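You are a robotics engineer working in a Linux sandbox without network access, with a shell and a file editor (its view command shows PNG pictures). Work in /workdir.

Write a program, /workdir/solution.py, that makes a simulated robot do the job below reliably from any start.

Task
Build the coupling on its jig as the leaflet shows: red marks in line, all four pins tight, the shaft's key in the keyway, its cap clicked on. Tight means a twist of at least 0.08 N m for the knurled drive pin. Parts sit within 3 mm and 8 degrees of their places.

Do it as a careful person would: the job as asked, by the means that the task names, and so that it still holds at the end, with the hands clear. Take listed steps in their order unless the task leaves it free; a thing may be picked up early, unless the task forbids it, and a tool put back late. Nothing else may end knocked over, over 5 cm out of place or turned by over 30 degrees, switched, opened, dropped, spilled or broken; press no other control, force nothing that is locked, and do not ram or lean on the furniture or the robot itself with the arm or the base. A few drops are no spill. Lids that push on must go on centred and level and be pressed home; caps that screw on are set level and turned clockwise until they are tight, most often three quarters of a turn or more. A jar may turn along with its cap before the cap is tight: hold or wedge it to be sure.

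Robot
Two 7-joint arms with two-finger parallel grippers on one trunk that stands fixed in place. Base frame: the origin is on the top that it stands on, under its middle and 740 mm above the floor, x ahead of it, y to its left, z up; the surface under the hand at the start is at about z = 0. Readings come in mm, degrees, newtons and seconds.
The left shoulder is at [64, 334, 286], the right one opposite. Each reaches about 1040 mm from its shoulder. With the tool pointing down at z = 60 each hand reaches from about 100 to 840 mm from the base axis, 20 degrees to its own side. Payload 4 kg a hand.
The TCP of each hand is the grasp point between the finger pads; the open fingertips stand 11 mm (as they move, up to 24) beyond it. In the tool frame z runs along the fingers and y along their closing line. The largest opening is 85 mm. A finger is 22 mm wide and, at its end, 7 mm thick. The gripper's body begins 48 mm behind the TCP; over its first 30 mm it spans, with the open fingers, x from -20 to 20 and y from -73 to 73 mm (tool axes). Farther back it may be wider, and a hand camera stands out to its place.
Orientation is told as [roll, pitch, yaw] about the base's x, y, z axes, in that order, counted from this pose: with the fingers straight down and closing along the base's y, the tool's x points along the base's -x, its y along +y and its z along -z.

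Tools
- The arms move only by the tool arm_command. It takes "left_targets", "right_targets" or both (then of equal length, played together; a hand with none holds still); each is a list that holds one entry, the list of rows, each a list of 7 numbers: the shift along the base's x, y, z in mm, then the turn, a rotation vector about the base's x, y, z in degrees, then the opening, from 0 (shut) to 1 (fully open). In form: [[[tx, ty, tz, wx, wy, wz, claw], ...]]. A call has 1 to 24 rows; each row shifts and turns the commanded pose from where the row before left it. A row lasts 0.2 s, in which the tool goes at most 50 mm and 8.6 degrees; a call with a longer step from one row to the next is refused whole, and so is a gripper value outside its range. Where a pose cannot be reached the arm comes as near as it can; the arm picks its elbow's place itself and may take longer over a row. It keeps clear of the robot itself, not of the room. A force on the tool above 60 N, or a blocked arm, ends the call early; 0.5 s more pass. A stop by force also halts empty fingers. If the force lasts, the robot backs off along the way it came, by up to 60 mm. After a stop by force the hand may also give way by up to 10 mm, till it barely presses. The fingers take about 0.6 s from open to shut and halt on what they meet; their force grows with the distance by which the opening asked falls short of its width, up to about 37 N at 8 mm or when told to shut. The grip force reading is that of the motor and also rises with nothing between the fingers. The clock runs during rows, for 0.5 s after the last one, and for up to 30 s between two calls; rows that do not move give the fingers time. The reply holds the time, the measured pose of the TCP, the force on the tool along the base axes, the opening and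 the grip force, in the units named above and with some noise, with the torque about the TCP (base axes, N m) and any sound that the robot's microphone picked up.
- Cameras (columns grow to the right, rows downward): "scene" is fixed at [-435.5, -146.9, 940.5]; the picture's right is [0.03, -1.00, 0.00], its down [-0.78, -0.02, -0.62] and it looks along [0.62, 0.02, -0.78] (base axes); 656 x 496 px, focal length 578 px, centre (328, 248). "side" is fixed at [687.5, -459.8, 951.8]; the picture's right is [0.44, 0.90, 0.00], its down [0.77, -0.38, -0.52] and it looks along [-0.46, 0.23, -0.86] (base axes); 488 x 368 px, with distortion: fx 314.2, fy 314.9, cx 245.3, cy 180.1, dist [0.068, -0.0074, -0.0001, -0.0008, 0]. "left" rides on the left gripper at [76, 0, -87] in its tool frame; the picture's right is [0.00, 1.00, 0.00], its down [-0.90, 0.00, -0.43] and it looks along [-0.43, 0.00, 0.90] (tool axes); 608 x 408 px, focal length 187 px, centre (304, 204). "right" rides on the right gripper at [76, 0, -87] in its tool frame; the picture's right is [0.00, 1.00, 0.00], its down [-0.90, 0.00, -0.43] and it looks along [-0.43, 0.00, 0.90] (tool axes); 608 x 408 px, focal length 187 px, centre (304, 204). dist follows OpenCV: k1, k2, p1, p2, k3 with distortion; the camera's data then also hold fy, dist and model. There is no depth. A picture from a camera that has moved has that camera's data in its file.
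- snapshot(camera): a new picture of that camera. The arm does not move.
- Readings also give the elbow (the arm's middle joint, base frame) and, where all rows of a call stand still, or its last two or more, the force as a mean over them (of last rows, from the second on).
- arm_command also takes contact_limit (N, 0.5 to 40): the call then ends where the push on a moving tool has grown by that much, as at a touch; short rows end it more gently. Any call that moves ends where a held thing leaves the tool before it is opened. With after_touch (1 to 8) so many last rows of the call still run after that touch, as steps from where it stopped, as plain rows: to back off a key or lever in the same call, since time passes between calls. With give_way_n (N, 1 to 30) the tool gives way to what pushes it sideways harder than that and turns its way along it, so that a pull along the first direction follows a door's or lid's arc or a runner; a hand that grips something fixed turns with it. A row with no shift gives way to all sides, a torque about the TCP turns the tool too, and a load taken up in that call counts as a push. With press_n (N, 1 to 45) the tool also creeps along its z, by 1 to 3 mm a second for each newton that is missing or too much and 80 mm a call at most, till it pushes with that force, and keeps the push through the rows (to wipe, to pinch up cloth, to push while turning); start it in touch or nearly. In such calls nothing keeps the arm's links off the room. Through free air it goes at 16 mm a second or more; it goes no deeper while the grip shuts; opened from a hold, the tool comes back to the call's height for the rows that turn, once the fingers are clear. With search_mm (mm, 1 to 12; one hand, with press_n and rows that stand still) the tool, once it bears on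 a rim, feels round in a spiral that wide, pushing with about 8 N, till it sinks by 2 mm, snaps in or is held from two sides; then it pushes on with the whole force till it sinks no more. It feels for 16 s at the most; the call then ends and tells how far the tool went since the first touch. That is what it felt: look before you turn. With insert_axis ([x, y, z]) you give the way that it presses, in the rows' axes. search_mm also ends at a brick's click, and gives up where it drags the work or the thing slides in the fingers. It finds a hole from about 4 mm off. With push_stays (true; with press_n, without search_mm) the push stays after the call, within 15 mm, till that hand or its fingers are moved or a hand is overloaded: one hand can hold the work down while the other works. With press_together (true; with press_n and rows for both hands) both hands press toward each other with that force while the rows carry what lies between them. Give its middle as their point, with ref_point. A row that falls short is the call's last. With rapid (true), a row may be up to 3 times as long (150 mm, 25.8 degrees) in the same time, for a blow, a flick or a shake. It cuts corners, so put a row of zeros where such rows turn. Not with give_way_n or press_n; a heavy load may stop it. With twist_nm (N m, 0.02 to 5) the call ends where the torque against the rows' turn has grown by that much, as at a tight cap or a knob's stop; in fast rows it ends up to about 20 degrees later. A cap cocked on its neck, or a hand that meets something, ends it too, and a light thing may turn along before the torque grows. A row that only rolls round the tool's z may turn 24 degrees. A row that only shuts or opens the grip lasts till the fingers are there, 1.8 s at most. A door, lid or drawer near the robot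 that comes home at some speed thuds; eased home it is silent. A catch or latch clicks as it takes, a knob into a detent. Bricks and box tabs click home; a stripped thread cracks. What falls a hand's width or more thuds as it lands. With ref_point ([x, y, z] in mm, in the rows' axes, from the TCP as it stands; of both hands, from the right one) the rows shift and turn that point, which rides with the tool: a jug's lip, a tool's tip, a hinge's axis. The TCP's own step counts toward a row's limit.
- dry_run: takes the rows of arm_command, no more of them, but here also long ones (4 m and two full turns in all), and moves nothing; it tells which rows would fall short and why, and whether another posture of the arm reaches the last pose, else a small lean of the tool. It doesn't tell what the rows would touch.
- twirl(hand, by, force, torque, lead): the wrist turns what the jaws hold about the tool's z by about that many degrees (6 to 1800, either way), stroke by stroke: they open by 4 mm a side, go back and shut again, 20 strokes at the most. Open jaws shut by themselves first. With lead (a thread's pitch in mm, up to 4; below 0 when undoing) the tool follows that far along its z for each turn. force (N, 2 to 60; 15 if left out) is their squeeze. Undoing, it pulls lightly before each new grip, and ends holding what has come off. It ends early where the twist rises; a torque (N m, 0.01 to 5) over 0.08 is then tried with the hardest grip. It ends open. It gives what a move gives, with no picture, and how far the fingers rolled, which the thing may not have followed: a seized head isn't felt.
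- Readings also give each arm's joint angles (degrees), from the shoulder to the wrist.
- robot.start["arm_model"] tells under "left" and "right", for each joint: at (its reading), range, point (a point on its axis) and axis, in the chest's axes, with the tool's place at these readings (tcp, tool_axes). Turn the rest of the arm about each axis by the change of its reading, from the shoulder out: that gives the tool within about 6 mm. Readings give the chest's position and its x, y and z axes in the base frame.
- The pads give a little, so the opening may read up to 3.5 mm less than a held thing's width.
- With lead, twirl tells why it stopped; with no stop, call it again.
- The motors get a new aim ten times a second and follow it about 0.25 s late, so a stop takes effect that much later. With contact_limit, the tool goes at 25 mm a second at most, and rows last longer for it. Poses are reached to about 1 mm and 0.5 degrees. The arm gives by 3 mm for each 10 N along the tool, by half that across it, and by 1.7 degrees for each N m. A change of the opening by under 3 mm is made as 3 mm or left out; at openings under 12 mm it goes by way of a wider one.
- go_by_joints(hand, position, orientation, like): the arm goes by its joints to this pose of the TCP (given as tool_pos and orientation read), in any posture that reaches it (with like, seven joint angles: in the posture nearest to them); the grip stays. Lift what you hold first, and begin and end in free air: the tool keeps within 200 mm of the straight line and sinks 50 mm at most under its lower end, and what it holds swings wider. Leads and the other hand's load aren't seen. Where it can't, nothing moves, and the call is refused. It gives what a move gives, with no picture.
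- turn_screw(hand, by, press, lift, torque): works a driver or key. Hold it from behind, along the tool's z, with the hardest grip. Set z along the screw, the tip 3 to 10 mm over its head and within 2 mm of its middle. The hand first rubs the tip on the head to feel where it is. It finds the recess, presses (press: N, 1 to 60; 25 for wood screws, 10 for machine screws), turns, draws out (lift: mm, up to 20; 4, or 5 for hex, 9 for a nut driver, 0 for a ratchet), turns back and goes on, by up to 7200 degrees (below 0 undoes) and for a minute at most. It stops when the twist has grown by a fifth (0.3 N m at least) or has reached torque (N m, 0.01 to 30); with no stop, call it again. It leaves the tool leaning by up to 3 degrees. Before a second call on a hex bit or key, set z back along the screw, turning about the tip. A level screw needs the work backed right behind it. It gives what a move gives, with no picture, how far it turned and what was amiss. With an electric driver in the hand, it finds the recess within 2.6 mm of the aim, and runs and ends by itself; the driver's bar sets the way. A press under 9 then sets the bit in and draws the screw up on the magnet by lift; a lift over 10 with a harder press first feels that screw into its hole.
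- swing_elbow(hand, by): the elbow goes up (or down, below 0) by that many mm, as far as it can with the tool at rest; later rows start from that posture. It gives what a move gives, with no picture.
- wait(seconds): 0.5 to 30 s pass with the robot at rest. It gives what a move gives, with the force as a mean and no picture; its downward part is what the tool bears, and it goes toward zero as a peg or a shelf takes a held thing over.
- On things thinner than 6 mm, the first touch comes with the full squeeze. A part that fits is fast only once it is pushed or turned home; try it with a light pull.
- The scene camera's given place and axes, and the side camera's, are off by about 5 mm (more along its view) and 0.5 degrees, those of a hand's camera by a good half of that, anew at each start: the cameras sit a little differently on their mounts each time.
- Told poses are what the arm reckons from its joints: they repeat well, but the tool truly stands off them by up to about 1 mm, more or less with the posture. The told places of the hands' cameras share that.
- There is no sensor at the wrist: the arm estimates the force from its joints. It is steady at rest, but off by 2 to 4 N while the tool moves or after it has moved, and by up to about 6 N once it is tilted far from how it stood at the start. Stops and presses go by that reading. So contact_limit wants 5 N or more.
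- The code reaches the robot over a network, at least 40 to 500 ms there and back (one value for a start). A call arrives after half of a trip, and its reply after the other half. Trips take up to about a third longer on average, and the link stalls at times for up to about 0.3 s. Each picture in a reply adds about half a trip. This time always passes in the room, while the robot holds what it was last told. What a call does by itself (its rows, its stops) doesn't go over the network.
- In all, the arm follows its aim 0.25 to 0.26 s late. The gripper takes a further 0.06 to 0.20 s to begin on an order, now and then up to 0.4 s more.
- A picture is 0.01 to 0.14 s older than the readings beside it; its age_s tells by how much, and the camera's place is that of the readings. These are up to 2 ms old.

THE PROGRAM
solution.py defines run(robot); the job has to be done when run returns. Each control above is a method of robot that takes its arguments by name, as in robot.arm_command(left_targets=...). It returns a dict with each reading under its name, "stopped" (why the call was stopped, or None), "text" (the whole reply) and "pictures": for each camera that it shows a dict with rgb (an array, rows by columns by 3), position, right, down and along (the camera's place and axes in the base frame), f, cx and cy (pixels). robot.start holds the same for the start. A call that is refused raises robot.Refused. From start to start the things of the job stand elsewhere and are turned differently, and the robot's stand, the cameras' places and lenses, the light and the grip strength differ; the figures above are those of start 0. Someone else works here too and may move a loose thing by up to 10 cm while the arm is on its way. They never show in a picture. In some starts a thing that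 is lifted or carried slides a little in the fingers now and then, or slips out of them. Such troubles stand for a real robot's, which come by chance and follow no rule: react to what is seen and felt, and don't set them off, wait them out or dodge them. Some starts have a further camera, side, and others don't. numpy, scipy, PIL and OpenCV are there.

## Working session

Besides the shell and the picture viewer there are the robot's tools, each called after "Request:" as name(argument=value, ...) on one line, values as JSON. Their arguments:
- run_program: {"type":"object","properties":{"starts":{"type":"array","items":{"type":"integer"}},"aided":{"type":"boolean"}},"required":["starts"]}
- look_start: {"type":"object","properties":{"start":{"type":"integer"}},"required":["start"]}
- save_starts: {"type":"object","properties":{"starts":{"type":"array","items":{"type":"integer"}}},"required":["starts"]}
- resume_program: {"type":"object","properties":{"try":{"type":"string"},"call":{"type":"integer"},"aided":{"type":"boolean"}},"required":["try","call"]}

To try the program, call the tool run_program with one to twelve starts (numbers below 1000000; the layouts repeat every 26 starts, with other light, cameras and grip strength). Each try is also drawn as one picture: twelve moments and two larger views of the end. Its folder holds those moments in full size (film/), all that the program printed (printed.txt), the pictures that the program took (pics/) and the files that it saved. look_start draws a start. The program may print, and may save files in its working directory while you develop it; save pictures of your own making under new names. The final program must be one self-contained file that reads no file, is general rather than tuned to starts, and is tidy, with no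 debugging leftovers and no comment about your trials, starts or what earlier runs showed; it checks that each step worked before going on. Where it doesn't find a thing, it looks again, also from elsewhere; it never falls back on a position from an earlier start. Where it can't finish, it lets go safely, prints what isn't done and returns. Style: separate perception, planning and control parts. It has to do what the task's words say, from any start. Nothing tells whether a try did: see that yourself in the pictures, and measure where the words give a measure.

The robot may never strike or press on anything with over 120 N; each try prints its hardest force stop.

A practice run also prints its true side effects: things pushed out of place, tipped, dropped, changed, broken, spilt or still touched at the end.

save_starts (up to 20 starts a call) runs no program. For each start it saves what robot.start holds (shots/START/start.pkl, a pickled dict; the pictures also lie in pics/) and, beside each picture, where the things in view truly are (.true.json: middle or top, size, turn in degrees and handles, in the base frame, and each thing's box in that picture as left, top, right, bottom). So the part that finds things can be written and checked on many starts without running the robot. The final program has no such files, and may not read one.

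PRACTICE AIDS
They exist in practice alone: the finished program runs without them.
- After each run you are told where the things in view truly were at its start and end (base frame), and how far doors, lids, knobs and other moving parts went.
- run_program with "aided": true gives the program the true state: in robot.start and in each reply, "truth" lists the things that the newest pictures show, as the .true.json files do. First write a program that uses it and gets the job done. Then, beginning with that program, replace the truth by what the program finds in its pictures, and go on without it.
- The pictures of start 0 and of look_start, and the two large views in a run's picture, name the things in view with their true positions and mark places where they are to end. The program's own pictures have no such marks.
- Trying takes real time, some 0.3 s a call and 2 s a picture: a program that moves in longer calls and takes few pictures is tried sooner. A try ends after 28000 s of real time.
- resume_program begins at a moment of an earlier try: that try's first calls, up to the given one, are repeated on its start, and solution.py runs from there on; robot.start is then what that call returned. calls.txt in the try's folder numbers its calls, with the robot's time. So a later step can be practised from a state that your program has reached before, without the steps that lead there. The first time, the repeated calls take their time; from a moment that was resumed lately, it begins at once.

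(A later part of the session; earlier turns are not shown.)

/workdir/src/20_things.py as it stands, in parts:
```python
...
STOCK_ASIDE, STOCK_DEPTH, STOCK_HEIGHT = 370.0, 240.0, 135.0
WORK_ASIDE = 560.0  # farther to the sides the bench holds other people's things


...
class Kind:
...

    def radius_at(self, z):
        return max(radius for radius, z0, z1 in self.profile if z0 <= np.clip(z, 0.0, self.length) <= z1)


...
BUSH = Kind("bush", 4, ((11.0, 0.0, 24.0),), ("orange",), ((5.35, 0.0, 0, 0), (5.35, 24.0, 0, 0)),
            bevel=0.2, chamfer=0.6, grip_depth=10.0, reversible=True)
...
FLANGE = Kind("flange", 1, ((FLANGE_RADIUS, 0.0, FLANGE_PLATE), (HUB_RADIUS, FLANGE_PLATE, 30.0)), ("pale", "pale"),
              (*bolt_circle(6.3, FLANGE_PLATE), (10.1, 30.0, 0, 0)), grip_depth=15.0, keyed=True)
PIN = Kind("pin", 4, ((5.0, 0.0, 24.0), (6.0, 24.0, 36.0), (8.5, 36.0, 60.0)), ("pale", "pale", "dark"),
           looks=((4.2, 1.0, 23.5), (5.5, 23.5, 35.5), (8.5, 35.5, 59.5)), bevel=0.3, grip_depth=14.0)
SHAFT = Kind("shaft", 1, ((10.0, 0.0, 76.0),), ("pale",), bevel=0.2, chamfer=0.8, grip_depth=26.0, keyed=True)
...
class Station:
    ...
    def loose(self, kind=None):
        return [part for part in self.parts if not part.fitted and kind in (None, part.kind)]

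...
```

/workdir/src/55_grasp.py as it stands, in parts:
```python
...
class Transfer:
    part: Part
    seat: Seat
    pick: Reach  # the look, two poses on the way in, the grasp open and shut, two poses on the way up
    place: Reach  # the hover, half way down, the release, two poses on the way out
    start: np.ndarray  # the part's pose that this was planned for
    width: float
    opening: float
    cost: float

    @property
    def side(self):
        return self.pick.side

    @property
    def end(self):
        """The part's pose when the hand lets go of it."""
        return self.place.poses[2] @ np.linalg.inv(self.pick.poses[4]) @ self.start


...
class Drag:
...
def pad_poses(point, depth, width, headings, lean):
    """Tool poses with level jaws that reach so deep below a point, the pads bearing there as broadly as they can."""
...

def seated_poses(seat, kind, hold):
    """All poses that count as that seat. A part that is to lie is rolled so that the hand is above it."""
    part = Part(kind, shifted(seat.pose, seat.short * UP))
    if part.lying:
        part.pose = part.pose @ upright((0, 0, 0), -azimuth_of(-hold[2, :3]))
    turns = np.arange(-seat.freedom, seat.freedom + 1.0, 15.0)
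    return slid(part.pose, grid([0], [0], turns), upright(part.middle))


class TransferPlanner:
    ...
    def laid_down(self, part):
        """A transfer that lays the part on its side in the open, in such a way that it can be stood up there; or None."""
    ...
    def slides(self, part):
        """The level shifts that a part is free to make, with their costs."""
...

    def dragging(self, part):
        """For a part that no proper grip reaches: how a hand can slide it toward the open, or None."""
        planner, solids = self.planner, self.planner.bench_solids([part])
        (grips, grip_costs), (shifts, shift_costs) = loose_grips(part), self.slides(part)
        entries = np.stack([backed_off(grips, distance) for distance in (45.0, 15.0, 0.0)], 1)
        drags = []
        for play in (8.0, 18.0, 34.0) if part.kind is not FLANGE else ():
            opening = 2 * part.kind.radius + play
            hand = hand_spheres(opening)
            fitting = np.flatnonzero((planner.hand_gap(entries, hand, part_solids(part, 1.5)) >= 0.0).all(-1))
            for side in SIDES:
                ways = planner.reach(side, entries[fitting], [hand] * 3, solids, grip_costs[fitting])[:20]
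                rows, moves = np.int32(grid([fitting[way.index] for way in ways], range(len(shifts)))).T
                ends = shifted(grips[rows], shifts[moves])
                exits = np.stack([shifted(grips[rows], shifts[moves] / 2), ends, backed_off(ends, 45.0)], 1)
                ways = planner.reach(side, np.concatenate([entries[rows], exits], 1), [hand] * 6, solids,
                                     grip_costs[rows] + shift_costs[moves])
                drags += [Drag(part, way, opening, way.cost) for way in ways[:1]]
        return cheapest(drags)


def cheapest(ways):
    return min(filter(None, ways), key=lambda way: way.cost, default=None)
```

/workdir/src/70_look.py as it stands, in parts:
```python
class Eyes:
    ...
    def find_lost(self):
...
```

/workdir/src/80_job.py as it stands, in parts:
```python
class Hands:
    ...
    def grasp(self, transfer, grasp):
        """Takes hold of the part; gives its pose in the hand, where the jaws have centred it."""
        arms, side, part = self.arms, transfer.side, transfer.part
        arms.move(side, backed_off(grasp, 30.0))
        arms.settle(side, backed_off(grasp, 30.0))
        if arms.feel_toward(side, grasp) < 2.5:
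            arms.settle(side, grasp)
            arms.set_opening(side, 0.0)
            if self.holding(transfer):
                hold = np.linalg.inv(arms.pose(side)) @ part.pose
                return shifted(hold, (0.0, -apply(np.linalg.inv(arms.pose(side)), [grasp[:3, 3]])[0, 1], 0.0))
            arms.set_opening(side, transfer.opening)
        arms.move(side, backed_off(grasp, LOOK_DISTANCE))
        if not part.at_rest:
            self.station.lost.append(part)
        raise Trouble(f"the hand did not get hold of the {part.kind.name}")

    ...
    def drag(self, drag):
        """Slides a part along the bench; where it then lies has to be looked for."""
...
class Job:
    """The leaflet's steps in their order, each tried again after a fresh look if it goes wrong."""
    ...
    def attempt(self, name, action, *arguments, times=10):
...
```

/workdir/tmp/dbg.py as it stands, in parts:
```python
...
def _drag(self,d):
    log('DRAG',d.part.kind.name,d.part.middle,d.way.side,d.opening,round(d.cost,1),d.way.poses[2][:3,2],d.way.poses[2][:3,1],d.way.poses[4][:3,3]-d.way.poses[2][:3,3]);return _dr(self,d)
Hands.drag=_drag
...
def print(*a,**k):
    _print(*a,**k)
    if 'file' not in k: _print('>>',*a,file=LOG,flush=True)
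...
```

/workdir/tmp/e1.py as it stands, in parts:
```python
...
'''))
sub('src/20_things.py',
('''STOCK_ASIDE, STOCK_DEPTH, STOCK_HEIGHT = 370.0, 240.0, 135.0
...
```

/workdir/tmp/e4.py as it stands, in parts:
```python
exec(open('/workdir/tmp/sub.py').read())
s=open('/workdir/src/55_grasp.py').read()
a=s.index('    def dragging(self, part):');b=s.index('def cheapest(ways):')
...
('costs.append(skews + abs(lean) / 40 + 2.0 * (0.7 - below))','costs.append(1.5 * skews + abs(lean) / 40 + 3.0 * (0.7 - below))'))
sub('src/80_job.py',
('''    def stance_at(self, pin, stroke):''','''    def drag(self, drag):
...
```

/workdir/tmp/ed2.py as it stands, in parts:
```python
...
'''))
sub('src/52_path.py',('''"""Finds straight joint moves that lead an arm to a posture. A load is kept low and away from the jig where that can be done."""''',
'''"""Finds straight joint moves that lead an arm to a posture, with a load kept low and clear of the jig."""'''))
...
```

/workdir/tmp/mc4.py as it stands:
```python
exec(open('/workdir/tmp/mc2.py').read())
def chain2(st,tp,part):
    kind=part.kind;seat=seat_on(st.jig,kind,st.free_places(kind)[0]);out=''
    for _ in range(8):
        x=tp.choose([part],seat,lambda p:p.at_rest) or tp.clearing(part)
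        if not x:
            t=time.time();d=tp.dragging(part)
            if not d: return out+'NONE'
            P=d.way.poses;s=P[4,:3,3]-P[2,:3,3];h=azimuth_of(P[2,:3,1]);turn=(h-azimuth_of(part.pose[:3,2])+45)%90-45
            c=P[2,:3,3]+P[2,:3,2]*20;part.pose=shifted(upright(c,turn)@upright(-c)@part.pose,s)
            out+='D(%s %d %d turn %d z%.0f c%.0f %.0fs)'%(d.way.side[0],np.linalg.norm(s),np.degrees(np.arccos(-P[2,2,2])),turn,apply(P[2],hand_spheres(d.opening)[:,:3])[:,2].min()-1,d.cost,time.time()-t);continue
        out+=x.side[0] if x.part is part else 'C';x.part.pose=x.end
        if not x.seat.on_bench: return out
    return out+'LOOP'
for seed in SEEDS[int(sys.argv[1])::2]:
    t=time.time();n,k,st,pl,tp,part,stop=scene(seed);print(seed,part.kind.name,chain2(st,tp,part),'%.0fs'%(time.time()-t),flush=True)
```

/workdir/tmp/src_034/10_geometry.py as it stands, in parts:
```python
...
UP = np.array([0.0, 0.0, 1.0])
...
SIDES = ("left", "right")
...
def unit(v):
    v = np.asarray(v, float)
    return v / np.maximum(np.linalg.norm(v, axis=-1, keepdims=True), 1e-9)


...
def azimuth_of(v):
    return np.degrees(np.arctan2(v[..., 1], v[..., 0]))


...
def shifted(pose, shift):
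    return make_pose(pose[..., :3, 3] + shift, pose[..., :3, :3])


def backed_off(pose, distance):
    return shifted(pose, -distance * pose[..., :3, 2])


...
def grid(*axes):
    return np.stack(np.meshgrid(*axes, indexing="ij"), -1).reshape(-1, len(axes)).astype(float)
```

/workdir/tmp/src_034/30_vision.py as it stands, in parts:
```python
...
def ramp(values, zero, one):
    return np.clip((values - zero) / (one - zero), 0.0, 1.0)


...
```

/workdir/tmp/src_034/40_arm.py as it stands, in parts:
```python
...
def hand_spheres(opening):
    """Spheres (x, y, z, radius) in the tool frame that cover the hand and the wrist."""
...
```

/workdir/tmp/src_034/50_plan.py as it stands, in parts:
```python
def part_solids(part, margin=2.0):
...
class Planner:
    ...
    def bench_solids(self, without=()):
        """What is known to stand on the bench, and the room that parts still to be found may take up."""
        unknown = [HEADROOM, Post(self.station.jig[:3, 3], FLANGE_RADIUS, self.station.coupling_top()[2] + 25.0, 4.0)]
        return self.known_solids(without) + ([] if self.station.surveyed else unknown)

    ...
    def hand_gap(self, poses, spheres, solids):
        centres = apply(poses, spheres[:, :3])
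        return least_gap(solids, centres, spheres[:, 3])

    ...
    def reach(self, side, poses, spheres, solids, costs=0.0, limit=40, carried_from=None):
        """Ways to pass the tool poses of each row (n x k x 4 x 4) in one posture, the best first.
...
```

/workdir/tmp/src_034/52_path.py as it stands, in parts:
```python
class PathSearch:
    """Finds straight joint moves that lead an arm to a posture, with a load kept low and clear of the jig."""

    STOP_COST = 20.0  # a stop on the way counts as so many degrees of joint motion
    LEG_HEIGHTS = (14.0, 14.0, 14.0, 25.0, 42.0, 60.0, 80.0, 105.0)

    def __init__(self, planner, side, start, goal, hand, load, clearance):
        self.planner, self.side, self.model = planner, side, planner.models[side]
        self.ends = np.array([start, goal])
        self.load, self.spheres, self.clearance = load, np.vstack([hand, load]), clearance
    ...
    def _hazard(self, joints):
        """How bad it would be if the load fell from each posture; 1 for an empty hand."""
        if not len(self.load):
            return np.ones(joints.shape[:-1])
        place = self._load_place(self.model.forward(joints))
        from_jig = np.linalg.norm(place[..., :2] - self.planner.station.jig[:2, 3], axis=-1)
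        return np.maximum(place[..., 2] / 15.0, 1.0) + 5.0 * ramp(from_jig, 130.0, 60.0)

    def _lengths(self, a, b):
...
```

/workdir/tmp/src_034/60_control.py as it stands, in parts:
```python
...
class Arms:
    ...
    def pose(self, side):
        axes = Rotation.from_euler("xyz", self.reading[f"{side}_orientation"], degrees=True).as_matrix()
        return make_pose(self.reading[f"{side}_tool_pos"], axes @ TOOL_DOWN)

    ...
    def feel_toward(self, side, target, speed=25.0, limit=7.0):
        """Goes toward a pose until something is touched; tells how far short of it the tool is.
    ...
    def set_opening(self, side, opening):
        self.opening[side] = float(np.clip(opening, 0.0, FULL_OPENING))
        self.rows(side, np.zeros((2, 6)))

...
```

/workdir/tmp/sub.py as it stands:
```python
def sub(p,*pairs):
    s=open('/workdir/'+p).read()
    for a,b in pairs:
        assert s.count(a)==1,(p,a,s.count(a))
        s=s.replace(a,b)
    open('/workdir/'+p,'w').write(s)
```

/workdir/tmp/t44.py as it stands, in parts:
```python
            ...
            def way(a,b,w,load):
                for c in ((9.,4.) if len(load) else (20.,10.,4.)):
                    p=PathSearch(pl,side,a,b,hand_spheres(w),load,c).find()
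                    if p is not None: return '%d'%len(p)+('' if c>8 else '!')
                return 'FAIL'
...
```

```bash
cd /workdir && cat > tmp/e5.py <<'EOF'
exec(open('/workdir/tmp/sub.py').read())
sub('src/52_path.py',
('''        from_jig = np.linalg.norm(place[..., :2] - self.planner.station.jig[:2, 3], axis=-1)
        return np.maximum(place[..., 2] / 15.0, 1.0) + 5.0 * ramp(from_jig, 130.0, 60.0)
''','''        jig = self.planner.station.jig
        x, y, height = np.moveaxis((place - jig[:3, 3]) @ jig[:3, :3], -1, 0)
        nooks = ramp(np.hypot(x, y), 130.0, 60.0) + ramp(np.linalg.norm(place[..., :2], axis=-1), 190.0, 100.0)
        brink = ramp(np.maximum(x - BENCH_FRONT, np.abs(y) - WORK_ASIDE), -140.0, 0.0)
        return np.maximum(height / 15.0, 1.0) + 5.0 * nooks + 10.0 * brink
'''),
('with a load kept low and clear of the jig.','with a load kept low and over the open bench.'))
sub('src/20_things.py',
('''WORK_ASIDE = 560.0  # farther to the sides the bench holds other people's things
''','''WORK_ASIDE = 560.0  # farther to the sides the bench holds other things
BENCH_FRONT = 328.0
'''))
EOF
python tmp/e5.py; ./build.sh; python tmp/names.py; cat tmp/t44.py; cat > tmp/dragtest.py <<'EOF'
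_lg=loose_grips;MODE=[None]
def loose_grips(part):
    P,c=_lg(part);lean=np.degrees(np.arccos(np.clip(-P[:,2,2],-1,1)));skew=np.abs(np.sin(2*np.radians(azimuth_of(P[:,:3,1])-azimuth_of(part.pose[:3,2]))))
    n=np.arange(len(P))//24//9%3
    m=MODE[0]
    if 'high' in m: c=c+20*(n!=2)
    if 'mid' in m: c=c+20*(n!=1)
    if 'skew' in m: c=c+20*(skew<.8)
    if 'lean' in m: c=c+20*(lean<45)
    return P,c
def run(robot):
    try:
        job=Job(robot);job.start=dict(robot.start);st=job.station
        job.attempt(*job.steps[0]);job.attempt(*job.steps[1])
        def go(p,m):
            MODE[0]=m;before=p.middle;d=job.transfers.dragging(p);print('drag',m,p.kind.name,before.round(),round(p.tilt),d and (d.way.poses[4][:3,3]-d.way.poses[2][:3,3]).round())
            if not d: return p
            job.attempt('drag',job.hands.drag,d,times=1);job.eyes.find_lost();q=st.parts[-1];print('   moved',(q.middle-before).round(),round(q.tilt));return q
        for p,m in zip([p for p in st.loose(PIN)],('','high','skew high','skew mid lean')): go(p,m)
        go(st.loose(BUSH)[0],'')
        for kind,ms in ((BUSH,('skew high','high lean')),(SHAFT,('skew high',))):
            p=st.loose(kind)[0];t=job.transfers.laid_down(p)
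            if t and job.attempt('lay',job.carry_out,t,times=1):
                for m in ms: p=go(p,m)
    except Exception: print(traceback.format_exc())
    pickle.dump(KEEP,open('keep.pkl','wb'))
EOF
./build.sh tmp/dbg.py tmp/dragtest.py
```

```text
undefined {}
unused []
long []
exec(open('/workdir/tmp/fake.py').read())
for n in map(int,sys.argv[1:]):
    R,st,pl,ar=world(n);st.parts=true_parts(truth(n),n);st.surveyed=True;tp=TransferPlanner(pl);out=[];T0=time.time()
    pl.joints=dict(pl.rest)
    for kind in (PIN,SHAFT,CAP)*2:
        for part in [p for p in st.loose(kind) if not p.at_rest or tp.hemmed_in(p)]:
            x=tp.aside(part);out.append('room:'+kind.name+('' if x else 'NONE'))
            if x: part.pose=x.end
    for kind in [BUSH]*4+[SPIGOT,SPACER,FLANGE]+[PIN]*4+[SHAFT,CAP]:
        seat=seat_on(st.jig,kind,st.free_places(kind)[0]);s=''
        for k in range(4):
            x=tp.choose(st.loose(kind),seat,lambda p:p.at_rest)
            x=x or tp.clearing(st.loose(kind)[0])
            if not x: s+='NONE';break
            side=x.side;m=pl.models[side];pl.joints[other_side(side)]=pl.rest[other_side(side)]
            def way(a,b,w,load):
                for c in ((9.,4.) if len(load) else (20.,10.,4.)):
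                    p=PathSearch(pl,side,a,b,hand_spheres(w),load,c).find()
                    if p is not None: return '%d'%len(p)+('' if c>8 else '!')
                return 'FAIL'
            s+=side[0]+way(pl.joints[side],x.pick.joints,x.opening,np.zeros((0,4)))
            q=x.pick.joints
            for P in x.pick.poses[1:6]: q,_=m.follow(q,P)
            st.parts.remove(x.part);s+='/'+way(q,x.place.joints,x.width,part_spheres(kind,np.linalg.inv(x.pick.poses[4])@x.start));st.parts.append(x.part)
            q=x.place.joints
            for P in x.place.poses[1:]: q,_=m.follow(q,P)
            pl.joints[side]=q
            if not x.seat.on_bench: break
            x.part.pose=x.end;s+='>'
        part=x.part if x else st.loose(kind)[0]
        out.append(kind.name[:3]+':'+s)
        part.pose,part.fitted=shifted(seat.pose,5*UP*(kind is PIN)),True
    print(n,'%ds'%(time.time()-T0),' '.join(out),flush=True)
```

Request:
run_program(starts=[3,22], aided=true)

```text
start 3: the program ran to its end; ended at 917 s after 309 calls; force stops 0; side effects: none; picture: runs/035_start3/film.png
truly, at the start (base frame, mm): buffer bush middle [521.0, -251.0, 12.0], turned 167.0 degrees; buffer bush middle [510.0, -378.0, 12.0], turned 171.0 degrees; buffer bush middle [463.0, -222.0, 12.0], turned -23.0 degrees; buffer bush middle [511.0, -310.0, 12.0], turned -146.0 degrees; centring spigot middle [169.0, -358.0, 17.0], turned 60.0 degrees; bronze spacer middle [377.0, -141.0, 5.0], turned 14.0 degrees; coupling flange middle [228.0, 84.0, 15.0], turned 132.0 degrees; keyed shaft middle [249.0, -142.0, 38.0], turned -77.0 degrees; shaft cap middle [69.0, -207.0, 9.0], turned -169.0 degrees; knurled drive pin middle [170.0, -250.0, 9.0], turned -139.0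 degrees; knurled drive pin middle [553.0, -578.0, 9.0], turned 3.0 degrees; knurled drive pin middle [416.0, -356.0, 9.0], turned 7.0 degrees; knurled drive pin middle [388.0, -515.0, 9.0], turned -40.0 degrees; leaflet middle [578.0, -58.0, 133.0], turned -52.0 degrees
truly, at the end (base frame, mm): buffer bush middle [521.0, -251.0, 12.0], turned 167.0 degrees; buffer bush middle [510.0, -378.0, 12.0], turned 171.0 degrees; buffer bush middle [454.0, -199.0, 12.0], turned -22.0 degrees; buffer bush middle [312.0, -60.0, 11.0], turned -180.0 degrees; centring spigot middle [169.0, -358.0, 17.0], turned 60.0 degrees; bronze spacer middle [377.0, -141.0, 5.0], turned 14.0 degrees; coupling flange middle [228.0, 84.0, 15.0], turned 132.0 degrees; keyed shaft middle [204.0, -53.0, 9.0], turned -174.0 degrees; shaft cap middle [69.0, -207.0, 9.0], turned -169.0 degrees; knurled drive pin middle [226.0, -307.0, 9.0], turned -106.0 degrees; knurled drive pin middle [551.0, -574.0, 9.0], turned 139.0 degrees; knurled drive pin middle [414.0, -352.0, 9.0], turned 86.0 degrees; knurled drive pin middle [322.0, -468.0, 9.0], turned -157.0 degrees; leaflet middle [578.0, -58.0, 133.0], turned -52.0 degrees; buffer box middle [290.0, 346.0, 26.0], turned -37.0 degrees
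drag  pin [ 169. -249.    8.] 90 [ 57. -57.   0.]
The pin was found again.
   moved [ 56. -58.   0.] 90
drag high pin [ 416. -355.    8.] 90 [35. 35.  0.]
The pin was found again.
   moved [-2.  4.  0.] 90
drag skew high pin [ 552. -576.    8.] 90 [-74.  31.   0.]
The pin was found again.
   moved [-1.  4.  0.] 90
drag skew mid lean pin [ 389. -514.    8.] 90 [-57.  57.   0.]
The pin was found again.
   moved [-67.  46.   0.] 90
drag  bush [ 462. -222.   12.] 0 [-10.  23.   0.]
The bush was found again.
   moved [-9. 23.  0.] 0
drag skew high bush [319. -50.  11.] 90 [-23.  10.   0.]
The bush was found again.
   moved [ 8.  5. -0.] 90
drag high lean bush [327. -45.  11.] 90 [-18. -18.   0.]
The bush was found again.
   moved [-15. -15.   0.] 90
drag skew high shaft [220. -64.  10.] 90 [-23.  10.   0.]
The shaft was found again.
   moved [-15.  11.  -0.] 90

start 22: the program ran to its end; ended at 1154 s after 379 calls; force stops 0; side effects: none; picture: runs/035_start22/film.png
truly, at the start (base frame, mm): buffer bush middle [159.0, 39.0, 12.0], turned 16.0 degrees; buffer bush middle [117.0, 71.0, 12.0], turned 180.0 degrees; buffer bush middle [221.0, -36.0, 12.0], turned 141.0 degrees; buffer bush middle [164.0, -19.0, 12.0], turned -102.0 degrees; centring spigot middle [399.0, 420.0, 17.0], turned -9.0 degrees; bronze spacer middle [331.0, 454.0, 5.0], turned -110.0 degrees; coupling flange middle [66.0, 541.0, 15.0], turned 15.0 degrees; keyed shaft middle [25.0, 244.0, 38.0], turned -144.0 degrees; shaft cap middle [277.0, 249.0, 9.0], turned -29.0 degrees; knurled drive pin middle [160.0, -78.0, 9.0], turned 16.0 degrees; knurled drive pin middle [182.0, 273.0, 14.0], turned 86.0 degrees; knurled drive pin middle [228.0, 18.0, 9.0], turned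 -26.0 degrees; knurled drive pin middle [17.0, 148.0, 9.0], turned -109.0 degrees; buffer box middle [550.0, 640.0, 26.0], turned -82.0 degrees; leaflet middle [462.0, 131.0, 133.0], turned -75.0 degrees
truly, at the end (base frame, mm): buffer bush middle [177.0, 57.0, 12.0], turned 16.0 degrees; buffer bush middle [117.0, 71.0, 12.0], turned 180.0 degrees; buffer bush middle [221.0, -36.0, 12.0], turned 141.0 degrees; buffer bush middle [304.0, -80.0, 12.0], turned 105.0 degrees; centring spigot middle [399.0, 420.0, 17.0], turned -9.0 degrees; bronze spacer middle [331.0, 454.0, 5.0], turned -110.0 degrees; coupling flange middle [66.0, 541.0, 15.0], turned 15.0 degrees; keyed shaft middle [314.0, 93.0, 9.0], turned 48.0 degrees; shaft cap middle [277.0, 249.0, 9.0], turned -29.0 degrees; knurled drive pin middle [162.0, -85.0, 9.0], turned -53.0 degrees; knurled drive pin middle [259.0, 300.0, 9.0], turned 171.0 degrees; knurled drive pin middle [245.0, 34.0, 9.0], turned -120.0 degrees; knurled drive pin middle [11.0, 147.0, 9.0], turned 170.0 degrees; leaflet middle [462.0, 131.0, 133.0], turned -75.0 degrees
drag  pin [229.  17.   8.] 90 [18. 18.  0.]
The pin was found again.
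   moved [17. 17.  0.] 90
drag high pin [161. -77.   8.] 90 [ 18. -18.   0.]
The pin was found again.
   moved [ 3. -8.  0.] 90
drag skew high pin [ 17. 146.   8.] 90 [-74. -31.   0.]
The pin was found again.
   moved [-6.  0.  0.] 90
drag skew mid lean pin [182. 272.  15.] 100 [74. 31.  0.]
The pin was found again.
   moved [77. 26. -6.] 90
drag  bush [158.  38.  12.] 0 [18. 18.  0.]
The bush was found again.
   moved [18. 19.  0.] 0
drag skew high bush [310. -60.  11.] 90 [  0. -25.   0.]
The bush was found again.
   moved [-6.  4.  1.] 0
drag high lean bush [304. -56.  12.] 0 [  0. -25.   0.]
The bush was found again.
   moved [ -0. -24.   0.] 0
drag skew high shaft [290. 100.  10.] 90 [ 10. -23.   0.]
The shaft was found again.
   moved [24. -8.  0.] 90
```

```bash
cd /workdir; for r in 035_start3 035_start22; do grep -A9 "^DRAG" runs/$r/log.txt | grep -v "go_by\|look\|^--" | cut -c1-210; done | head -110
```

```text
DRAG pin [ 169.  -249.2    8.5] left 25.0 8.8 [ 0.  0. -1.] [-0.3 -1.   0. ] [ 56.6 -56.6   0. ]
   53 158.2 set_opening arm_c l  [130.3, 68.3, 230.2] [-0.6, -1.3, -2.4] 24.5 
   55 166.6 move arm_c l {'contact_limit': 7.0} [176.9, -250.8, 26.8] [-1.7, -0.6, 0.0] 24.5 
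   56 168.0 set_opening arm_c l  [176.9, -250.8, 27.0] [-1.5, -0.7, 0.3] 17.3 
   57 172.6 move arm_c l {'contact_limit': 12.0} [233.3, -307.3, 26.9] [-1.4, -0.5, -1.0] 17.3 
   58 173.8 set_opening arm_c l  [233.3, -307.3, 26.9] [-1.2, -0.4, -0.8] 24.8 
   59 175.4 move arm_c l  [233.4, -306.7, 72.3] [-0.8, 0.8, -1.3] 24.8 
DRAG pin [ 416.5 -355.2    8.5] right 51.0 10.5 [ 0.  0. -1.] [-0. -1.  0.] [35.4 35.4  0. ]
   77 233.1 set_opening arm_c r  [-221.4, -568.0, 447.8] [0.3, 1.0, -0.1] 51.3 
   82 247.5 move arm_c r  [440.5, -353.4, 80.4] [1.7, -0.8, -0.3] 51.3 
   83 250.6 move arm_c r {'contact_limit': 7.0} [439.9, -352.5, 34.4] [-0.6, 2.0, -1.7] 51.3 
   84 252.2 set_opening arm_c r  [440.1, -352.2, 35.1] [-0.3, 2.4, -2.1] 0.0 
   85 255.4 move arm_c r {'contact_limit': 12.0} [475.4, -316.7, 35.0] [0.2, 1.0, 0.1] 0.0 
DRAG pin [ 552.4 -576.5    8.5] right 51.0 48.4 [ 0.  0. -1.] [-0.9  0.5  0. ] [-73.9  30.6   0. ]
   114 334.5 set_opening arm_c r  [396.7, -350.7, 110.7] [1.1, -1.5, -1.1] 51.7 
   116 338.3 move arm_c r  [544.5, -576.4, 82.8] [3.2, 0.8, 0.7] 51.7 
   117 341.4 move arm_c r {'contact_limit': 7.0} [544.5, -577.5, 36.0] [0.0, -0.9, -0.7] 51.7 
   118 343.2 set_opening arm_c r  [545.6, -578.2, 40.7] [0.3, 0.8, 6.5] 0.0 
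   119 348.0 move arm_c r {'contact_limit': 12.0} [469.6, -545.7, 33.0] [2.4, 0.3, -0.7] 0.0 
   120 349.4 set_opening arm_c r  [469.6, -545.7, 32.9] [2.4, 0.2, -0.8] 51.3 
   121 351.0 move arm_c r  [468.6, -545.3, 77.8] [0.7, -1.1, -0.2] 51.3 
DRAG pin [ 388.7 -514.5    8.5] right 35.0 16.9 [-0.2  0.7 -0.6] [-1.  -0.3  0. ] [-56.6  56.6   0. ]
   138 403.3 set_opening arm_c r  [542.1, -584.1, 110.3] [1.6, -1.9, -1.4] 34.7 
   140 409.4 move arm_c r {'contact_limit': 7.0} [373.1, -510.0, 30.5] [-1.2, -2.8, -1.1] 34.7 
   141 410.9 set_opening arm_c r  [373.1, -510.0, 31.5] [-1.1, -1.3, 0.9] 17.7 
   142 415.6 move arm_c r {'contact_limit': 12.0} [316.8, -453.0, 31.6] [1.8, -3.7, 1.1] 17.7 
   143 416.8 set_opening arm_c r  [316.5, -453.0, 30.5] [1.0, -2.9, -2.0] 35.4 
   144 418.4 move arm_c r  [325.8, -486.1, 60.2] [0.7, -1.4, -0.5] 35.4 
DRAG bush [ 462.3 -222.3   12. ] right 30.0 1.5 [ 0.  0. -1.] [-0.9  0.5  0. ] [-9.6 23.1  0. ]
   161 480.4 set_opening arm_c r  [315.4, -453.0, 110.1] [1.5, 0.6, 0.8] 30.3 
   163 487.7 move arm_c r {'contact_limit': 7.0} [462.9, -222.3, 34.3] [-0.4, 0.1, 2.1] 30.3 
   164 488.9 set_opening arm_c r  [462.1, -222.8, 34.1] [-1.3, 0.2, 0.4] 21.8 
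   165 491.1 move arm_c r {'contact_limit': 12.0} [453.3, -199.2, 34.9] [-0.3, -0.2, 0.7] 21.8 
   166 492.3 set_opening arm_c r  [453.3, -199.2, 35.0] [-0.6, 0.2, -0.1] 30.3 
   167 493.9 move arm_c r  [452.8, -198.6, 80.1] [-0.1, 2.8, 0.7] 30.3 
DRAG bush [318.7 -49.7  11. ] right 40.0 5.4 [ 0.  0. -1.] [-1.  0.  0.] [-23.1   9.6   0. ]
   211 625.8 set_opening arm_c r  [289.8, -6.9, 62.2] [0.5, 2.1, -0.5] 40.5 
   213 631.6 move arm_c r {'contact_limit': 7.0} [315.2, -44.8, 40.2] [-1.1, -1.1, -0.5] 40.5 
   214 633.4 set_opening arm_c r  [315.6, -43.1, 45.0] [-0.8, -1.2, -0.3] 0.0 ['stopped in row 2 (right hand): the held thing left the tool; the commanded pose is now the']
   215 635.6 move arm_c r {'contact_limit': 12.0} [292.4, -35.3, 40.3] [1.6, -0.5, -0.6] 0.0 
   216 637.1 set_opening arm_c r  [292.4, -35.3, 40.3] [1.4, -1.1, -0.4] 40.1 
   217 638.7 move arm_c r  [292.4, -35.4, 85.3] [0.5, -0.8, -0.2] 40.1 
DRAG bush [326.8 -45.   11. ] right 30.0 5.5 [-0.  -0.8 -0.6] [ 1. -0.  0.] [-17.7 -17.7   0. ]
   234 690.4 set_opening arm_c r  [326.1, -45.2, 112.7] [-0.8, 1.3, -1.5] 29.9 
   237 703.2 move arm_c r {'contact_limit': 7.0} [326.8, -40.8, 40.3] [0.9, 2.8, 1.6] 29.9 
   238 704.6 set_opening arm_c r  [327.9, -39.9, 45.3] [-1.0, 2.5, 11.3] 0.0 
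   239 706.8 move arm_c r {'contact_limit': 12.0} [311.8, -55.4, 45.2] [1.5, 3.2, 1.2] 0.0 ['stopped in row 8 (right hand): the force on the tool changed by as much as was asked; the ']
   240 708.2 set_opening arm_c r  [311.8, -55.4, 45.2] [1.8, 3.3, 0.0] 29.9 
   241 709.8 move arm_c r  [311.5, -20.8, 73.5] [2.6, 0.8, -1.4] 29.9 
DRAG shaft [219.7 -63.7  10. ] left 38.0 5.7 [ 0.  0. -1.] [-1.   0.3  0. ] [-23.1   9.6   0. ]
   279 842.0 set_opening arm_c l  [190.1, 267.4, 448.0] [-1.4, -1.5, -0.1] 38.1 
   285 860.6 move arm_c l  [219.9, -63.6, 84.8] [-0.3, -3.0, -1.5] 38.1 
   286 863.7 move arm_c l {'contact_limit': 7.0} [221.2, -63.7, 41.1] [0.7, 0.2, 3.7] 38.1 
   287 864.9 move arm_c l {'contact_limit': 11.0} [220.3, -64.2, 40.9] [1.7, 1.3, 8.7] 38.4 
DRAG pin [228.5  16.7   8.5] right 25.0 1.2 [ 0.  0. -1.] [0.5 0.9 0. ] [17.7 17.7  0. ]
   94 276.9 set_opening arm_c r  [175.4, 248.9, 107.2] [-0.1, -1.0, 0.5] 25.2 
   97 284.0 move arm_c r  [250.7, 6.6, 75.1] [-0.4, -0.3, -0.3] 25.2 
   98 287.2 move arm_c r {'contact_limit': 7.0} [249.7, 6.4, 29.8] [-0.2, -1.5, -0.2] 25.2 
   99 288.5 set_opening arm_c r  [249.8, 6.7, 30.1] [0.0, -1.1, -0.4] 10.0 
   100 290.8 move arm_c r {'contact_limit': 12.0} [268.4, 23.9, 29.7] [-0.4, -0.8, -0.1] 10.0 
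   101 292.1 set_opening arm_c r  [268.4, 23.9, 29.7] [-0.1, -0.9, -0.4] 24.8 
   102 293.7 move arm_c r  [268.8, 24.2, 74.3] [-1.3, -1.0, -0.7] 24.8 
DRAG pin [160.6 -76.8   8.5] left 25.0 5.7 [ 0.  0. -1.] [-0.5  0.9  0. ] [ 17.7 -17.7   0. ]
   124 365.1 set_opening arm_c l  [229.8, 17.0, 106.9] [0.6, -0.2, 1.4] 25.5 
   126 370.0 move arm_c l  [168.1, -73.0, 80.2] [-0.3, -0.2, -0.4] 25.5 
   127 373.1 move arm_c l {'contact_limit': 7.0} [168.4, -73.1, 35.2] [0.4, -0.9, -0.2] 25.5 
   128 374.7 set_opening arm_c l  [169.1, -73.7, 37.5] [2.0, 0.0, 4.4] 0.0 
   129 376.8 move arm_c l {'contact_limit': 12.0} [184.1, -91.6, 36.1] [-0.2, -1.7, 6.0] 0.0 
   130 378.7 set_opening arm_c l  [183.9, -91.7, 37.2] [-1.0, -0.2, 3.4] 25.2 
   131 380.4 move arm_c l  [184.5, -90.1, 78.3] [0.6, 1.1, -0.2] 24.8 
DRAG pin [ 16.6 146.2   8.5] right 51.0 8.1 [ 0.  0. -1.] [0.7 0.7 0. ] [-73.9 -30.6   0. ]
   148 437.8 set_opening arm_c r  [245.2, -647.9, 447.5] [-0.1, -0.4, -0.9] 50.7 
   156 460.8 move arm_c r  [23.1, 169.0, 82.7] [0.1, -0.3, -0.5] 50.7 
DRAG pin [182.  272.4  14.9] left 35.0 12.0 [-0.  -0.9 -0.5] [-1.  0.  0.] [73.9 30.6  0. ]
   193 553.0 set_opening arm_c l  [-64.6, 676.2, 447.0] [-0.3, 0.7, -0.2] 34.8 
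   199 574.3 move arm_c l  [193.1, 347.0, 51.7] [-1.7, -0.4, -1.2] 34.8 
   200 577.5 move arm_c l {'contact_limit': 7.0} [193.0, 306.9, 29.8] [-1.9, 2.2, -2.4] 34.8 
   201 579.0 set_opening arm_c l  [192.8, 306.7, 30.8] [-1.9, 1.9, -0.4] 17.0 
DRAG bush [158.2  38.5  12. ] right 30.0 3.1 [ 0.  0. -1.] [ 0.7 -0.7  0. ] [17.7 17.7  0. ]
   235 686.0 set_opening arm_c r  [261.3, 315.9, 110.6] [-0.1, -1.3, 0.5] 30.3 
   238 697.6 move arm_c r {'contact_limit': 7.0} [158.1, 38.2, 34.6] [0.1, 0.2, 0.2] 30.3 
   239 699.1 set_opening arm_c r  [158.1, 38.2, 34.8] [0.2, 0.3, 0.4] 21.8 
   240 701.4 move arm_c r {'contact_limit': 12.0} [176.2, 55.6, 34.7] [-0.5, -0.2, -0.4] 21.8 
   241 702.7 set_opening arm_c r  [176.3, 56.5, 34.9] [-0.5, -0.2, -0.1] 29.6 
   242 704.3 move arm_c r  [175.6, 57.1, 79.3] [0.7, -0.3, 0.1] 29.6 
DRAG bush [309.8 -60.   11. ] right 40.0 5.5 [ 0.  0. -1.] [0.9 0.5 0. ] [  0. -25.   0.]
   284 830.4 set_opening arm_c r  [355.5, -82.8, 61.9] [-0.2, 1.2, 0.6] 39.6 
   287 837.5 move arm_c r  [314.8, -63.3, 84.6] [0.5, 0.1, -0.1] 39.6 
   288 840.5 move arm_c r {'contact_limit': 7.0} [315.5, -62.5, 40.3] [-0.4, 0.6, 1.4] 40.0 
   289 842.0 set_opening arm_c r  [316.0, -61.7, 45.2] [-1.7, -0.1, 10.0] 0.0 
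   290 843.5 move arm_c r {'contact_limit': 12.0} [314.6, -75.2, 37.6] [-0.9, -0.5, 0.0] 0.0 ['stopped in row 4 (right hand): the held thing left the tool; the commanded pose is now the']
   291 844.9 set_opening arm_c r  [314.7, -75.1, 37.7] [-0.9, -0.3, -0.2] 40.0 
   292 846.6 move arm_c r  [314.7, -74.9, 82.6] [-0.2, -0.8, -0.8] 40.0 
DRAG bush [303.8 -55.6  12. ] right 30.0 5.4 [-0.  -0.8 -0.6] [ 1. -0.  0.] [  0. -25.   0.]
   309 904.8 set_opening arm_c r  [305.7, -55.5, 113.1] [0.0, -0.3, -1.1] 30.0 
   311 916.6 move arm_c r {'contact_limit': 7.0} [303.9, -45.3, 35.0] [-0.2, 0.4, -0.4] 30.0 
   312 917.8 set_opening arm_c r  [303.9, -45.1, 35.1] [-0.2, 0.5, -0.1] 21.1 
   313 920.0 move arm_c r {'contact_limit': 12.0} [304.2, -69.8, 35.3] [-0.1, -0.4, -0.9] 21.1 
   314 921.2 set_opening arm_c r  [304.1, -69.8, 35.2] [0.0, -0.3, -0.8] 30.3 
   315 922.9 move arm_c r  [303.2, -34.6, 64.0] [0.2, 0.2, -0.1] 30.3 
DRAG shaft [289.6 100.   10. ] right 38.0 6.2 [ 0.  0. -1.] [0.5 0.9 0. ] [  9.6 -23.1   0. ]
   356 1089.7 set_opening arm_c r  [326.0, 37.8, 61.4] [-1.7, 0.5, 0.6] 38.1 
   359 1099.1 move arm_c r {'contact_limit': 7.0} [274.0, 127.4, 38.8] [-0.4, 0.7, -0.3] 38.1 
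   360 1100.7 set_opening arm_c r  [274.4, 128.7, 43.6] [-1.3, 0.3, 6.8] 0.0 
   361 1103.0 move arm_c r {'contact_limit': 12.0} [281.5, 110.4, 43.5] [-2.3, 5.1, 12.8] 0.0 
   362 1105.0 set_opening arm_c r  [281.4, 110.3, 43.5] [-0.3, 0.4, -0.6] 38.1 
   363 1106.6 move arm_c r  [282.4, 103.3, 79.1] [0.0, -0.3, -0.5] 38.1 
```

```bash
cd /workdir && cat > tmp/e6.py <<'EOF'
exec(open('/workdir/tmp/sub.py').read())
s=open('/workdir/src/55_grasp.py').read()
a=s.index('def loose_grips(part):');b=s.index('def seated_poses(')
s=s[:a]+'''def loose_grips(part):
    """Tool poses that straddle a part any way at all; their costs; whether they reach low enough to squeeze it."""
    kind, poses, costs, low = part.kind, [], [], []
    headings = np.arange(0.0, 360.0, 15.0)
    skews = np.abs(np.sin(np.radians(2.0 * (headings - azimuth_of(part.pose[:3, 2]))))) * part.lying
    for along in np.linspace(6.0, kind.length - 6.0, max(3, int(kind.length / 15))):
        point, radius = part.point(along), kind.radius_at(along)
        for below, lean in grid([0.7, 0.2, -0.15, -0.45], [0, 20, -20, 35, -35, 50, -50, 62, 72]):
            poses.append(pad_poses(point + (4.0 - below * radius) * UP, 4.0, 2 * radius, headings, lean))
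            costs.append(1.5 * skews + abs(lean) / 40 + 3.0 * (0.7 - below))
            low += [below > 0.0] * len(headings)
    return np.vstack(poses), np.concatenate(costs), np.array(low)


'''+s[b:]
a=s.index('    def dragging(self, part):');b=s.index('def cheapest(ways):')
s=s[:a]+'''    def dragging(self, part):
        """For a part that no proper grip reaches: how a hand can slide it toward the open, or None."""
        planner, solids = self.planner, self.planner.bench_solids([part])
        (grips, grip_costs, low), (shifts, shift_costs) = loose_grips(part), self.slides(part)
        entries = np.stack([backed_off(grips, distance) for distance in (45.0, 15.0, 0.0)], 1)
        drags = []
        for play in (8.0, 18.0, 34.0) if part.kind is not FLANGE else ():
            opening = 2 * part.kind.radius + play
            hand = hand_spheres(opening)
            fitting = np.flatnonzero((planner.hand_gap(entries, hand, part_solids(part, 1.5)) >= 0.0).all(-1))
            for side in SIDES:
                ways = planner.reach(side, entries[fitting], [hand] * 3, solids, grip_costs[fitting])[:30]
                rows, moves = np.int32(grid([fitting[way.index] for way in ways], range(len(shifts)))).T
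                sideways = np.abs(((unit(shifts) * (np.linalg.norm(shifts, axis=1) > play)[:, None])[moves]
                                   * grips[rows, :3, 1]).sum(-1)) > 0.8
                rows, moves = rows[low[rows] | sideways], moves[low[rows] | sideways]
                ends = shifted(grips[rows], shifts[moves])
                exits = np.stack([shifted(grips[rows], shifts[moves] / 2), ends, backed_off(ends, 45.0)], 1)
                ways = planner.reach(side, np.concatenate([entries[rows], exits], 1), [hand] * 6, solids,
                                     grip_costs[rows] + shift_costs[moves] + ~low[rows] * play / 8)
                drags += [Drag(part, way, opening, low[rows[way.index]], way.cost) for way in ways[:1]]
        return cheapest(drags)


'''+s[b:]
open('/workdir/src/55_grasp.py','w').write(s)
sub('src/55_grasp.py',
('''                sideways = np.abs(((unit(shifts) * (np.linalg.norm(shifts, axis=1) > play)[:, None])[moves]
                                   * grips[rows, :3, 1]).sum(-1)) > 0.8
                rows, moves = rows[low[rows] | sideways], moves[low[rows] | sideways]
''','''                sideways = np.abs((shifts[moves] * grips[rows, :3, 1]).sum(-1))
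                useful = low[rows] | (sideways > np.maximum(0.8 * np.linalg.norm(shifts[moves], axis=-1), play))
                rows, moves = rows[useful], moves[useful]
'''),
('''    opening: float
    cost: float


LOOK''','''    opening: float
    squeeze: bool  # if not, one finger pushes the part and the other keeps it from rolling away
    cost: float


LOOK'''))
sub('src/80_job.py',('''            arms.set_opening(side, 0.0)
            arms.feel_toward(side, poses[4], 25.0, 12.0)''','''            arms.set_opening(side, 0.0 if drag.squeeze else drag.opening)
            arms.feel_toward(side, poses[4], 25.0, 12.0)'''))
sub('tmp/dragtest.py',('P,c=_lg(part)','P,c,low=_lg(part)'),('//9%3','//9%4'),('(n!=2)','(n!=3)'),("if 'mid' in m: c=c+20*(n!=1)","if 'mid' in m: c=c+20*(n!=2)"),('return P,c','return P,c,low'),
("('','high','skew high','skew mid lean')","('high lean','high','skew high','skew mid lean')"),("        go(st.loose(BUSH)[0],'')\n",""),("('skew high','high lean')","('high','mid lean')"),("('skew high',)","('high',)"))
sub('tmp/dbg.py',("d.way.side,d.opening,","d.way.side,d.opening,d.squeeze,"))
sub('tmp/mc4.py',("d.way.side[0],","d.way.side[0]+' cage'*(not d.squeeze),"))
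EOF
python tmp/e6.py; ./build.sh tmp/dbg.py tmp/dragtest.py; export OMP_NUM_THREADS=1 OPENBLAS_NUM_THREADS=1; (timeout 570 python tmp/mc4.py 0 > tmp/m4a.txt 2>&1 &); timeout 570 python tmp/mc4.py 1 > tmp/m4b.txt 2>&1; sleep 5; cat tmp/m4a.txt tmp/m4b.txt
```

```text
0 pin D(l 80 50 turn 25 z9 c12 4s)rl 18s
29 bush D(r 80 0 turn -33 z8 c6 5s)rrr 33s
50 shaft D(l cage 50 62 turn 29 z17 c26 4s)rrr 23s
82 cap NONE 9s
89 pin D(r cage 80 50 turn 0 z15 c14 3s)rl 15s
105 pin D(r 80 0 turn 28 z6 c11 6s)l 18s
120 shaft D(l cage 80 19 turn -20 z19 c19 2s)lll 20s
158 cap D(l 80 19 turn 23 z6 c7 4s)lrl 22s
199 pin D(l 25 0 turn 40 z9 c10 7s)lr 21s
255 shaft D(l 80 0 turn -37 z12 c12 4s)ll 17s
259 pin D(r 80 0 turn -31 z4 c15 4s)r 14s
264 spigot D(r 79 19 turn 33 z12 c16 4s)rlr 30s
286 spigot NONE 20s
4 cap D(r 49 50 turn -44 z14 c9 4s)rl 18s
49 spigot NONE 20s
59 pin rr 6s
87 pin CD(l cage 80 0 turn 36 z12 c15 2s)ll 26s
95 pin D(r 80 0 turn -40 z11 c10 5s)rl 17s
119 cap D(l 80 0 turn -10 z9 c6 8s)lll 39s
136 bush D(l 79 35 turn -10 z13 c7 4s)rl 30s
174 shaft D(l 25 0 turn 1 z12 c13 4s)lll 22s
207 bush NONE 19s
256 pin D(r cage 25 19 turn -20 z12 c14 2s)rr 19s
260 cap D(r 25 35 turn -9 z14 c16 6s)rlr 24s
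282 pin D(l 24 50 turn 0 z7 c10 3s)l 16s
291 bush NONE 18s
```

Request:
run_program(starts=[3,22], aided=true)

```text
start 3: the program ran to its end; ended at 843 s after 298 calls; force stops 0; side effects: none; picture: runs/036_start3/film.png
truly, at the start (base frame, mm): buffer bush middle [521.0, -251.0, 12.0], turned 167.0 degrees; buffer bush middle [510.0, -378.0, 12.0], turned 171.0 degrees; buffer bush middle [463.0, -222.0, 12.0], turned -23.0 degrees; buffer bush middle [511.0, -310.0, 12.0], turned -146.0 degrees; centring spigot middle [169.0, -358.0, 17.0], turned 60.0 degrees; bronze spacer middle [377.0, -141.0, 5.0], turned 14.0 degrees; coupling flange middle [228.0, 84.0, 15.0], turned 132.0 degrees; keyed shaft middle [249.0, -142.0, 38.0], turned -77.0 degrees; shaft cap middle [69.0, -207.0, 9.0], turned -169.0 degrees; knurled drive pin middle [170.0, -250.0, 9.0], turned -139.0 degrees; knurled drive pin middle [553.0, -578.0, 9.0], turned 3.0 degrees; knurled drive pin middle [416.0, -356.0, 9.0], turned 7.0 degrees; knurled drive pin middle [388.0, -515.0, 9.0], turned -40.0 degrees; leaflet middle [578.0, -58.0, 133.0], turned -52.0 degrees
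truly, at the end (base frame, mm): buffer bush middle [521.0, -251.0, 12.0], turned 167.0 degrees; buffer bush middle [510.0, -378.0, 12.0], turned 171.0 degrees; buffer bush middle [463.0, -222.0, 12.0], turned -23.0 degrees; buffer bush middle [315.0, -49.0, 11.0], turned -126.0 degrees; centring spigot middle [169.0, -358.0, 17.0], turned 60.0 degrees; bronze spacer middle [377.0, -141.0, 5.0], turned 14.0 degrees; coupling flange middle [228.0, 84.0, 15.0], turned 132.0 degrees; keyed shaft middle [201.0, -57.0, 9.0], turned -156.0 degrees; shaft cap middle [69.0, -207.0, 9.0], turned -169.0 degrees; knurled drive pin middle [172.0, -254.0, 9.0], turned -88.0 degrees; knurled drive pin middle [559.0, -512.0, 9.0], turned -87.0 degrees; knurled drive pin middle [415.0, -354.0, 9.0], turned 98.0 degrees; knurled drive pin middle [369.0, -495.0, 9.0], turned 81.0 degrees; leaflet middle [578.0, -58.0, 133.0], turned -52.0 degrees; buffer box middle [290.0, 346.0, 26.0], turned -37.0 degrees
drag high lean pin [ 169. -249.    8.] 90 [ 18. -18.   0.]
The pin was found again.
   moved [ 2. -5.  0.] 90
drag high pin [ 553. -577.    8.] 90 [31. 74.  0.]
The pin was found again.
   moved [ 7. 66.  0.] 90
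drag skew high pin [ 417. -356.    8.] 90 [18. 18.  0.]
The pin was found again.
   moved [-1.  2.  0.] 90
drag skew mid lean pin [ 388. -516.    8.] 90 [-57.  57.   0.]
The pin was found again.
   moved [-18.  22.   0.] 90
drag high bush [319. -50.  11.] 90 [-25.   0.   0.]
The bush was found again.
   moved [-13.  -4.  -0.] 90
drag mid lean bush [306. -54.  11.] 90 [25.  0.  0.]
The bush was found again.
   moved [9. 5. 0.] 90
drag high shaft [220. -64.  10.] 90 [-25.   0.   0.]
The shaft was found again.
   moved [-18.   7.  -0.] 90

start 22: the program ran to its end; ended at 990 s after 333 calls; force stops 0; side effects: none; picture: runs/036_start22/film.png
truly, at the start (base frame, mm): buffer bush middle [159.0, 39.0, 12.0], turned 16.0 degrees; buffer bush middle [117.0, 71.0, 12.0], turned 180.0 degrees; buffer bush middle [221.0, -36.0, 12.0], turned 141.0 degrees; buffer bush middle [164.0, -19.0, 12.0], turned -102.0 degrees; centring spigot middle [399.0, 420.0, 17.0], turned -9.0 degrees; bronze spacer middle [331.0, 454.0, 5.0], turned -110.0 degrees; coupling flange middle [66.0, 541.0, 15.0], turned 15.0 degrees; keyed shaft middle [25.0, 244.0, 38.0], turned -144.0 degrees; shaft cap middle [277.0, 249.0, 9.0], turned -29.0 degrees; knurled drive pin middle [160.0, -78.0, 9.0], turned 16.0 degrees; knurled drive pin middle [182.0, 273.0, 14.0], turned 86.0 degrees; knurled drive pin middle [228.0, 18.0, 9.0], turned -26.0 degrees; knurled drive pin middle [17.0, 148.0, 9.0], turned -109.0 degrees; buffer box middle [550.0, 640.0, 26.0], turned -82.0 degrees; leaflet middle [462.0, 131.0, 133.0], turned -75.0 degrees
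truly, at the end (base frame, mm): buffer bush middle [310.0, -61.0, 11.0], turned -132.0 degrees; buffer bush middle [117.0, 71.0, 12.0], turned 180.0 degrees; buffer bush middle [221.0, -36.0, 12.0], turned 141.0 degrees; buffer bush middle [164.0, -19.0, 12.0], turned -102.0 degrees; centring spigot middle [399.0, 420.0, 17.0], turned -9.0 degrees; bronze spacer middle [331.0, 454.0, 5.0], turned -110.0 degrees; coupling flange middle [66.0, 541.0, 15.0], turned 15.0 degrees; keyed shaft middle [-102.0, 201.0, 9.0], turned -64.0 degrees; shaft cap middle [277.0, 249.0, 9.0], turned -29.0 degrees; knurled drive pin middle [164.0, -87.0, 9.0], turned -66.0 degrees; knurled drive pin middle [188.0, 276.0, 13.0], turned -7.0 degrees; knurled drive pin middle [233.0, 29.0, 9.0], turned 65.0 degrees; knurled drive pin middle [-34.0, 123.0, 9.0], turned -165.0 degrees
drag high lean pin [160. -77.   8.] 90 [ 18. -18.   0.]
The pin was found again.
   moved [ 4. -9.  0.] 90
drag high pin [229.  17.   8.] 90 [18. 18.  0.]
The pin was found again.
   moved [ 5. 11.  0.] 90
drag skew high pin [ 17. 147.   8.] 90 [-74. -31.   0.]
The pin was found again.
   moved [-50. -25.   0.] 90
drag skew mid lean pin [182. 272.  14.] 99 [74. 31.  0.]
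The pin was found again.
   moved [6. 2. 0.] 98
drag high bush [309. -60.  11.] 90 [  0. -25.   0.]
The bush was found again.
   moved [ -4. -15.   0.] 90
drag mid lean bush [306. -75.  11.] 90 [ 0. 25.  0.]
The bush was found again.
   moved [ 4. 14.  0.] 90
lay: the right arm was stopped on its way: stopped (right hand): the held thing left the tool; the commanded pose is now the measured one
```

```bash
cd /workdir && cat > tmp/e7.py <<'EOF'
exec(open('/workdir/tmp/sub.py').read())
sub('src/55_grasp.py',
('''            costs.append(1.5 * skews + abs(lean) / 40 + 3.0 * (0.7 - below))
''','''            costs.append(1.5 * skews + abs(lean) / 40 + 3.0 * (0.7 - below) + (below < 0.0) * abs(along - kind.balance) / 4)
'''))
sub('src/20_things.py',('''    def radius_at(self, z):''','''    @property
    def balance(self):
        """How far along its axis its weight is centred."""
        radii, starts, ends = np.transpose(self.profile)
        return np.average((starts + ends) / 2, weights=radii ** 2 * (ends - starts))

    def radius_at(self, z):'''))
EOF
python tmp/e7.py; ./build.sh; python tmp/names.py; export OMP_NUM_THREADS=1 OPENBLAS_NUM_THREADS=1; (nohup python tmp/t44.py 0 1 2 3 4 5 6 7 8 9 10 11 12 > tmp/t44a.txt 2>&1 &);  (nohup python tmp/t44.py 13 14 15 16 17 18 20 21 22 23 24 25 > tmp/t44b.txt 2>&1 &); ./build.sh tmp/dbg.py
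```

```text
undefined {}
unused []
long []
```

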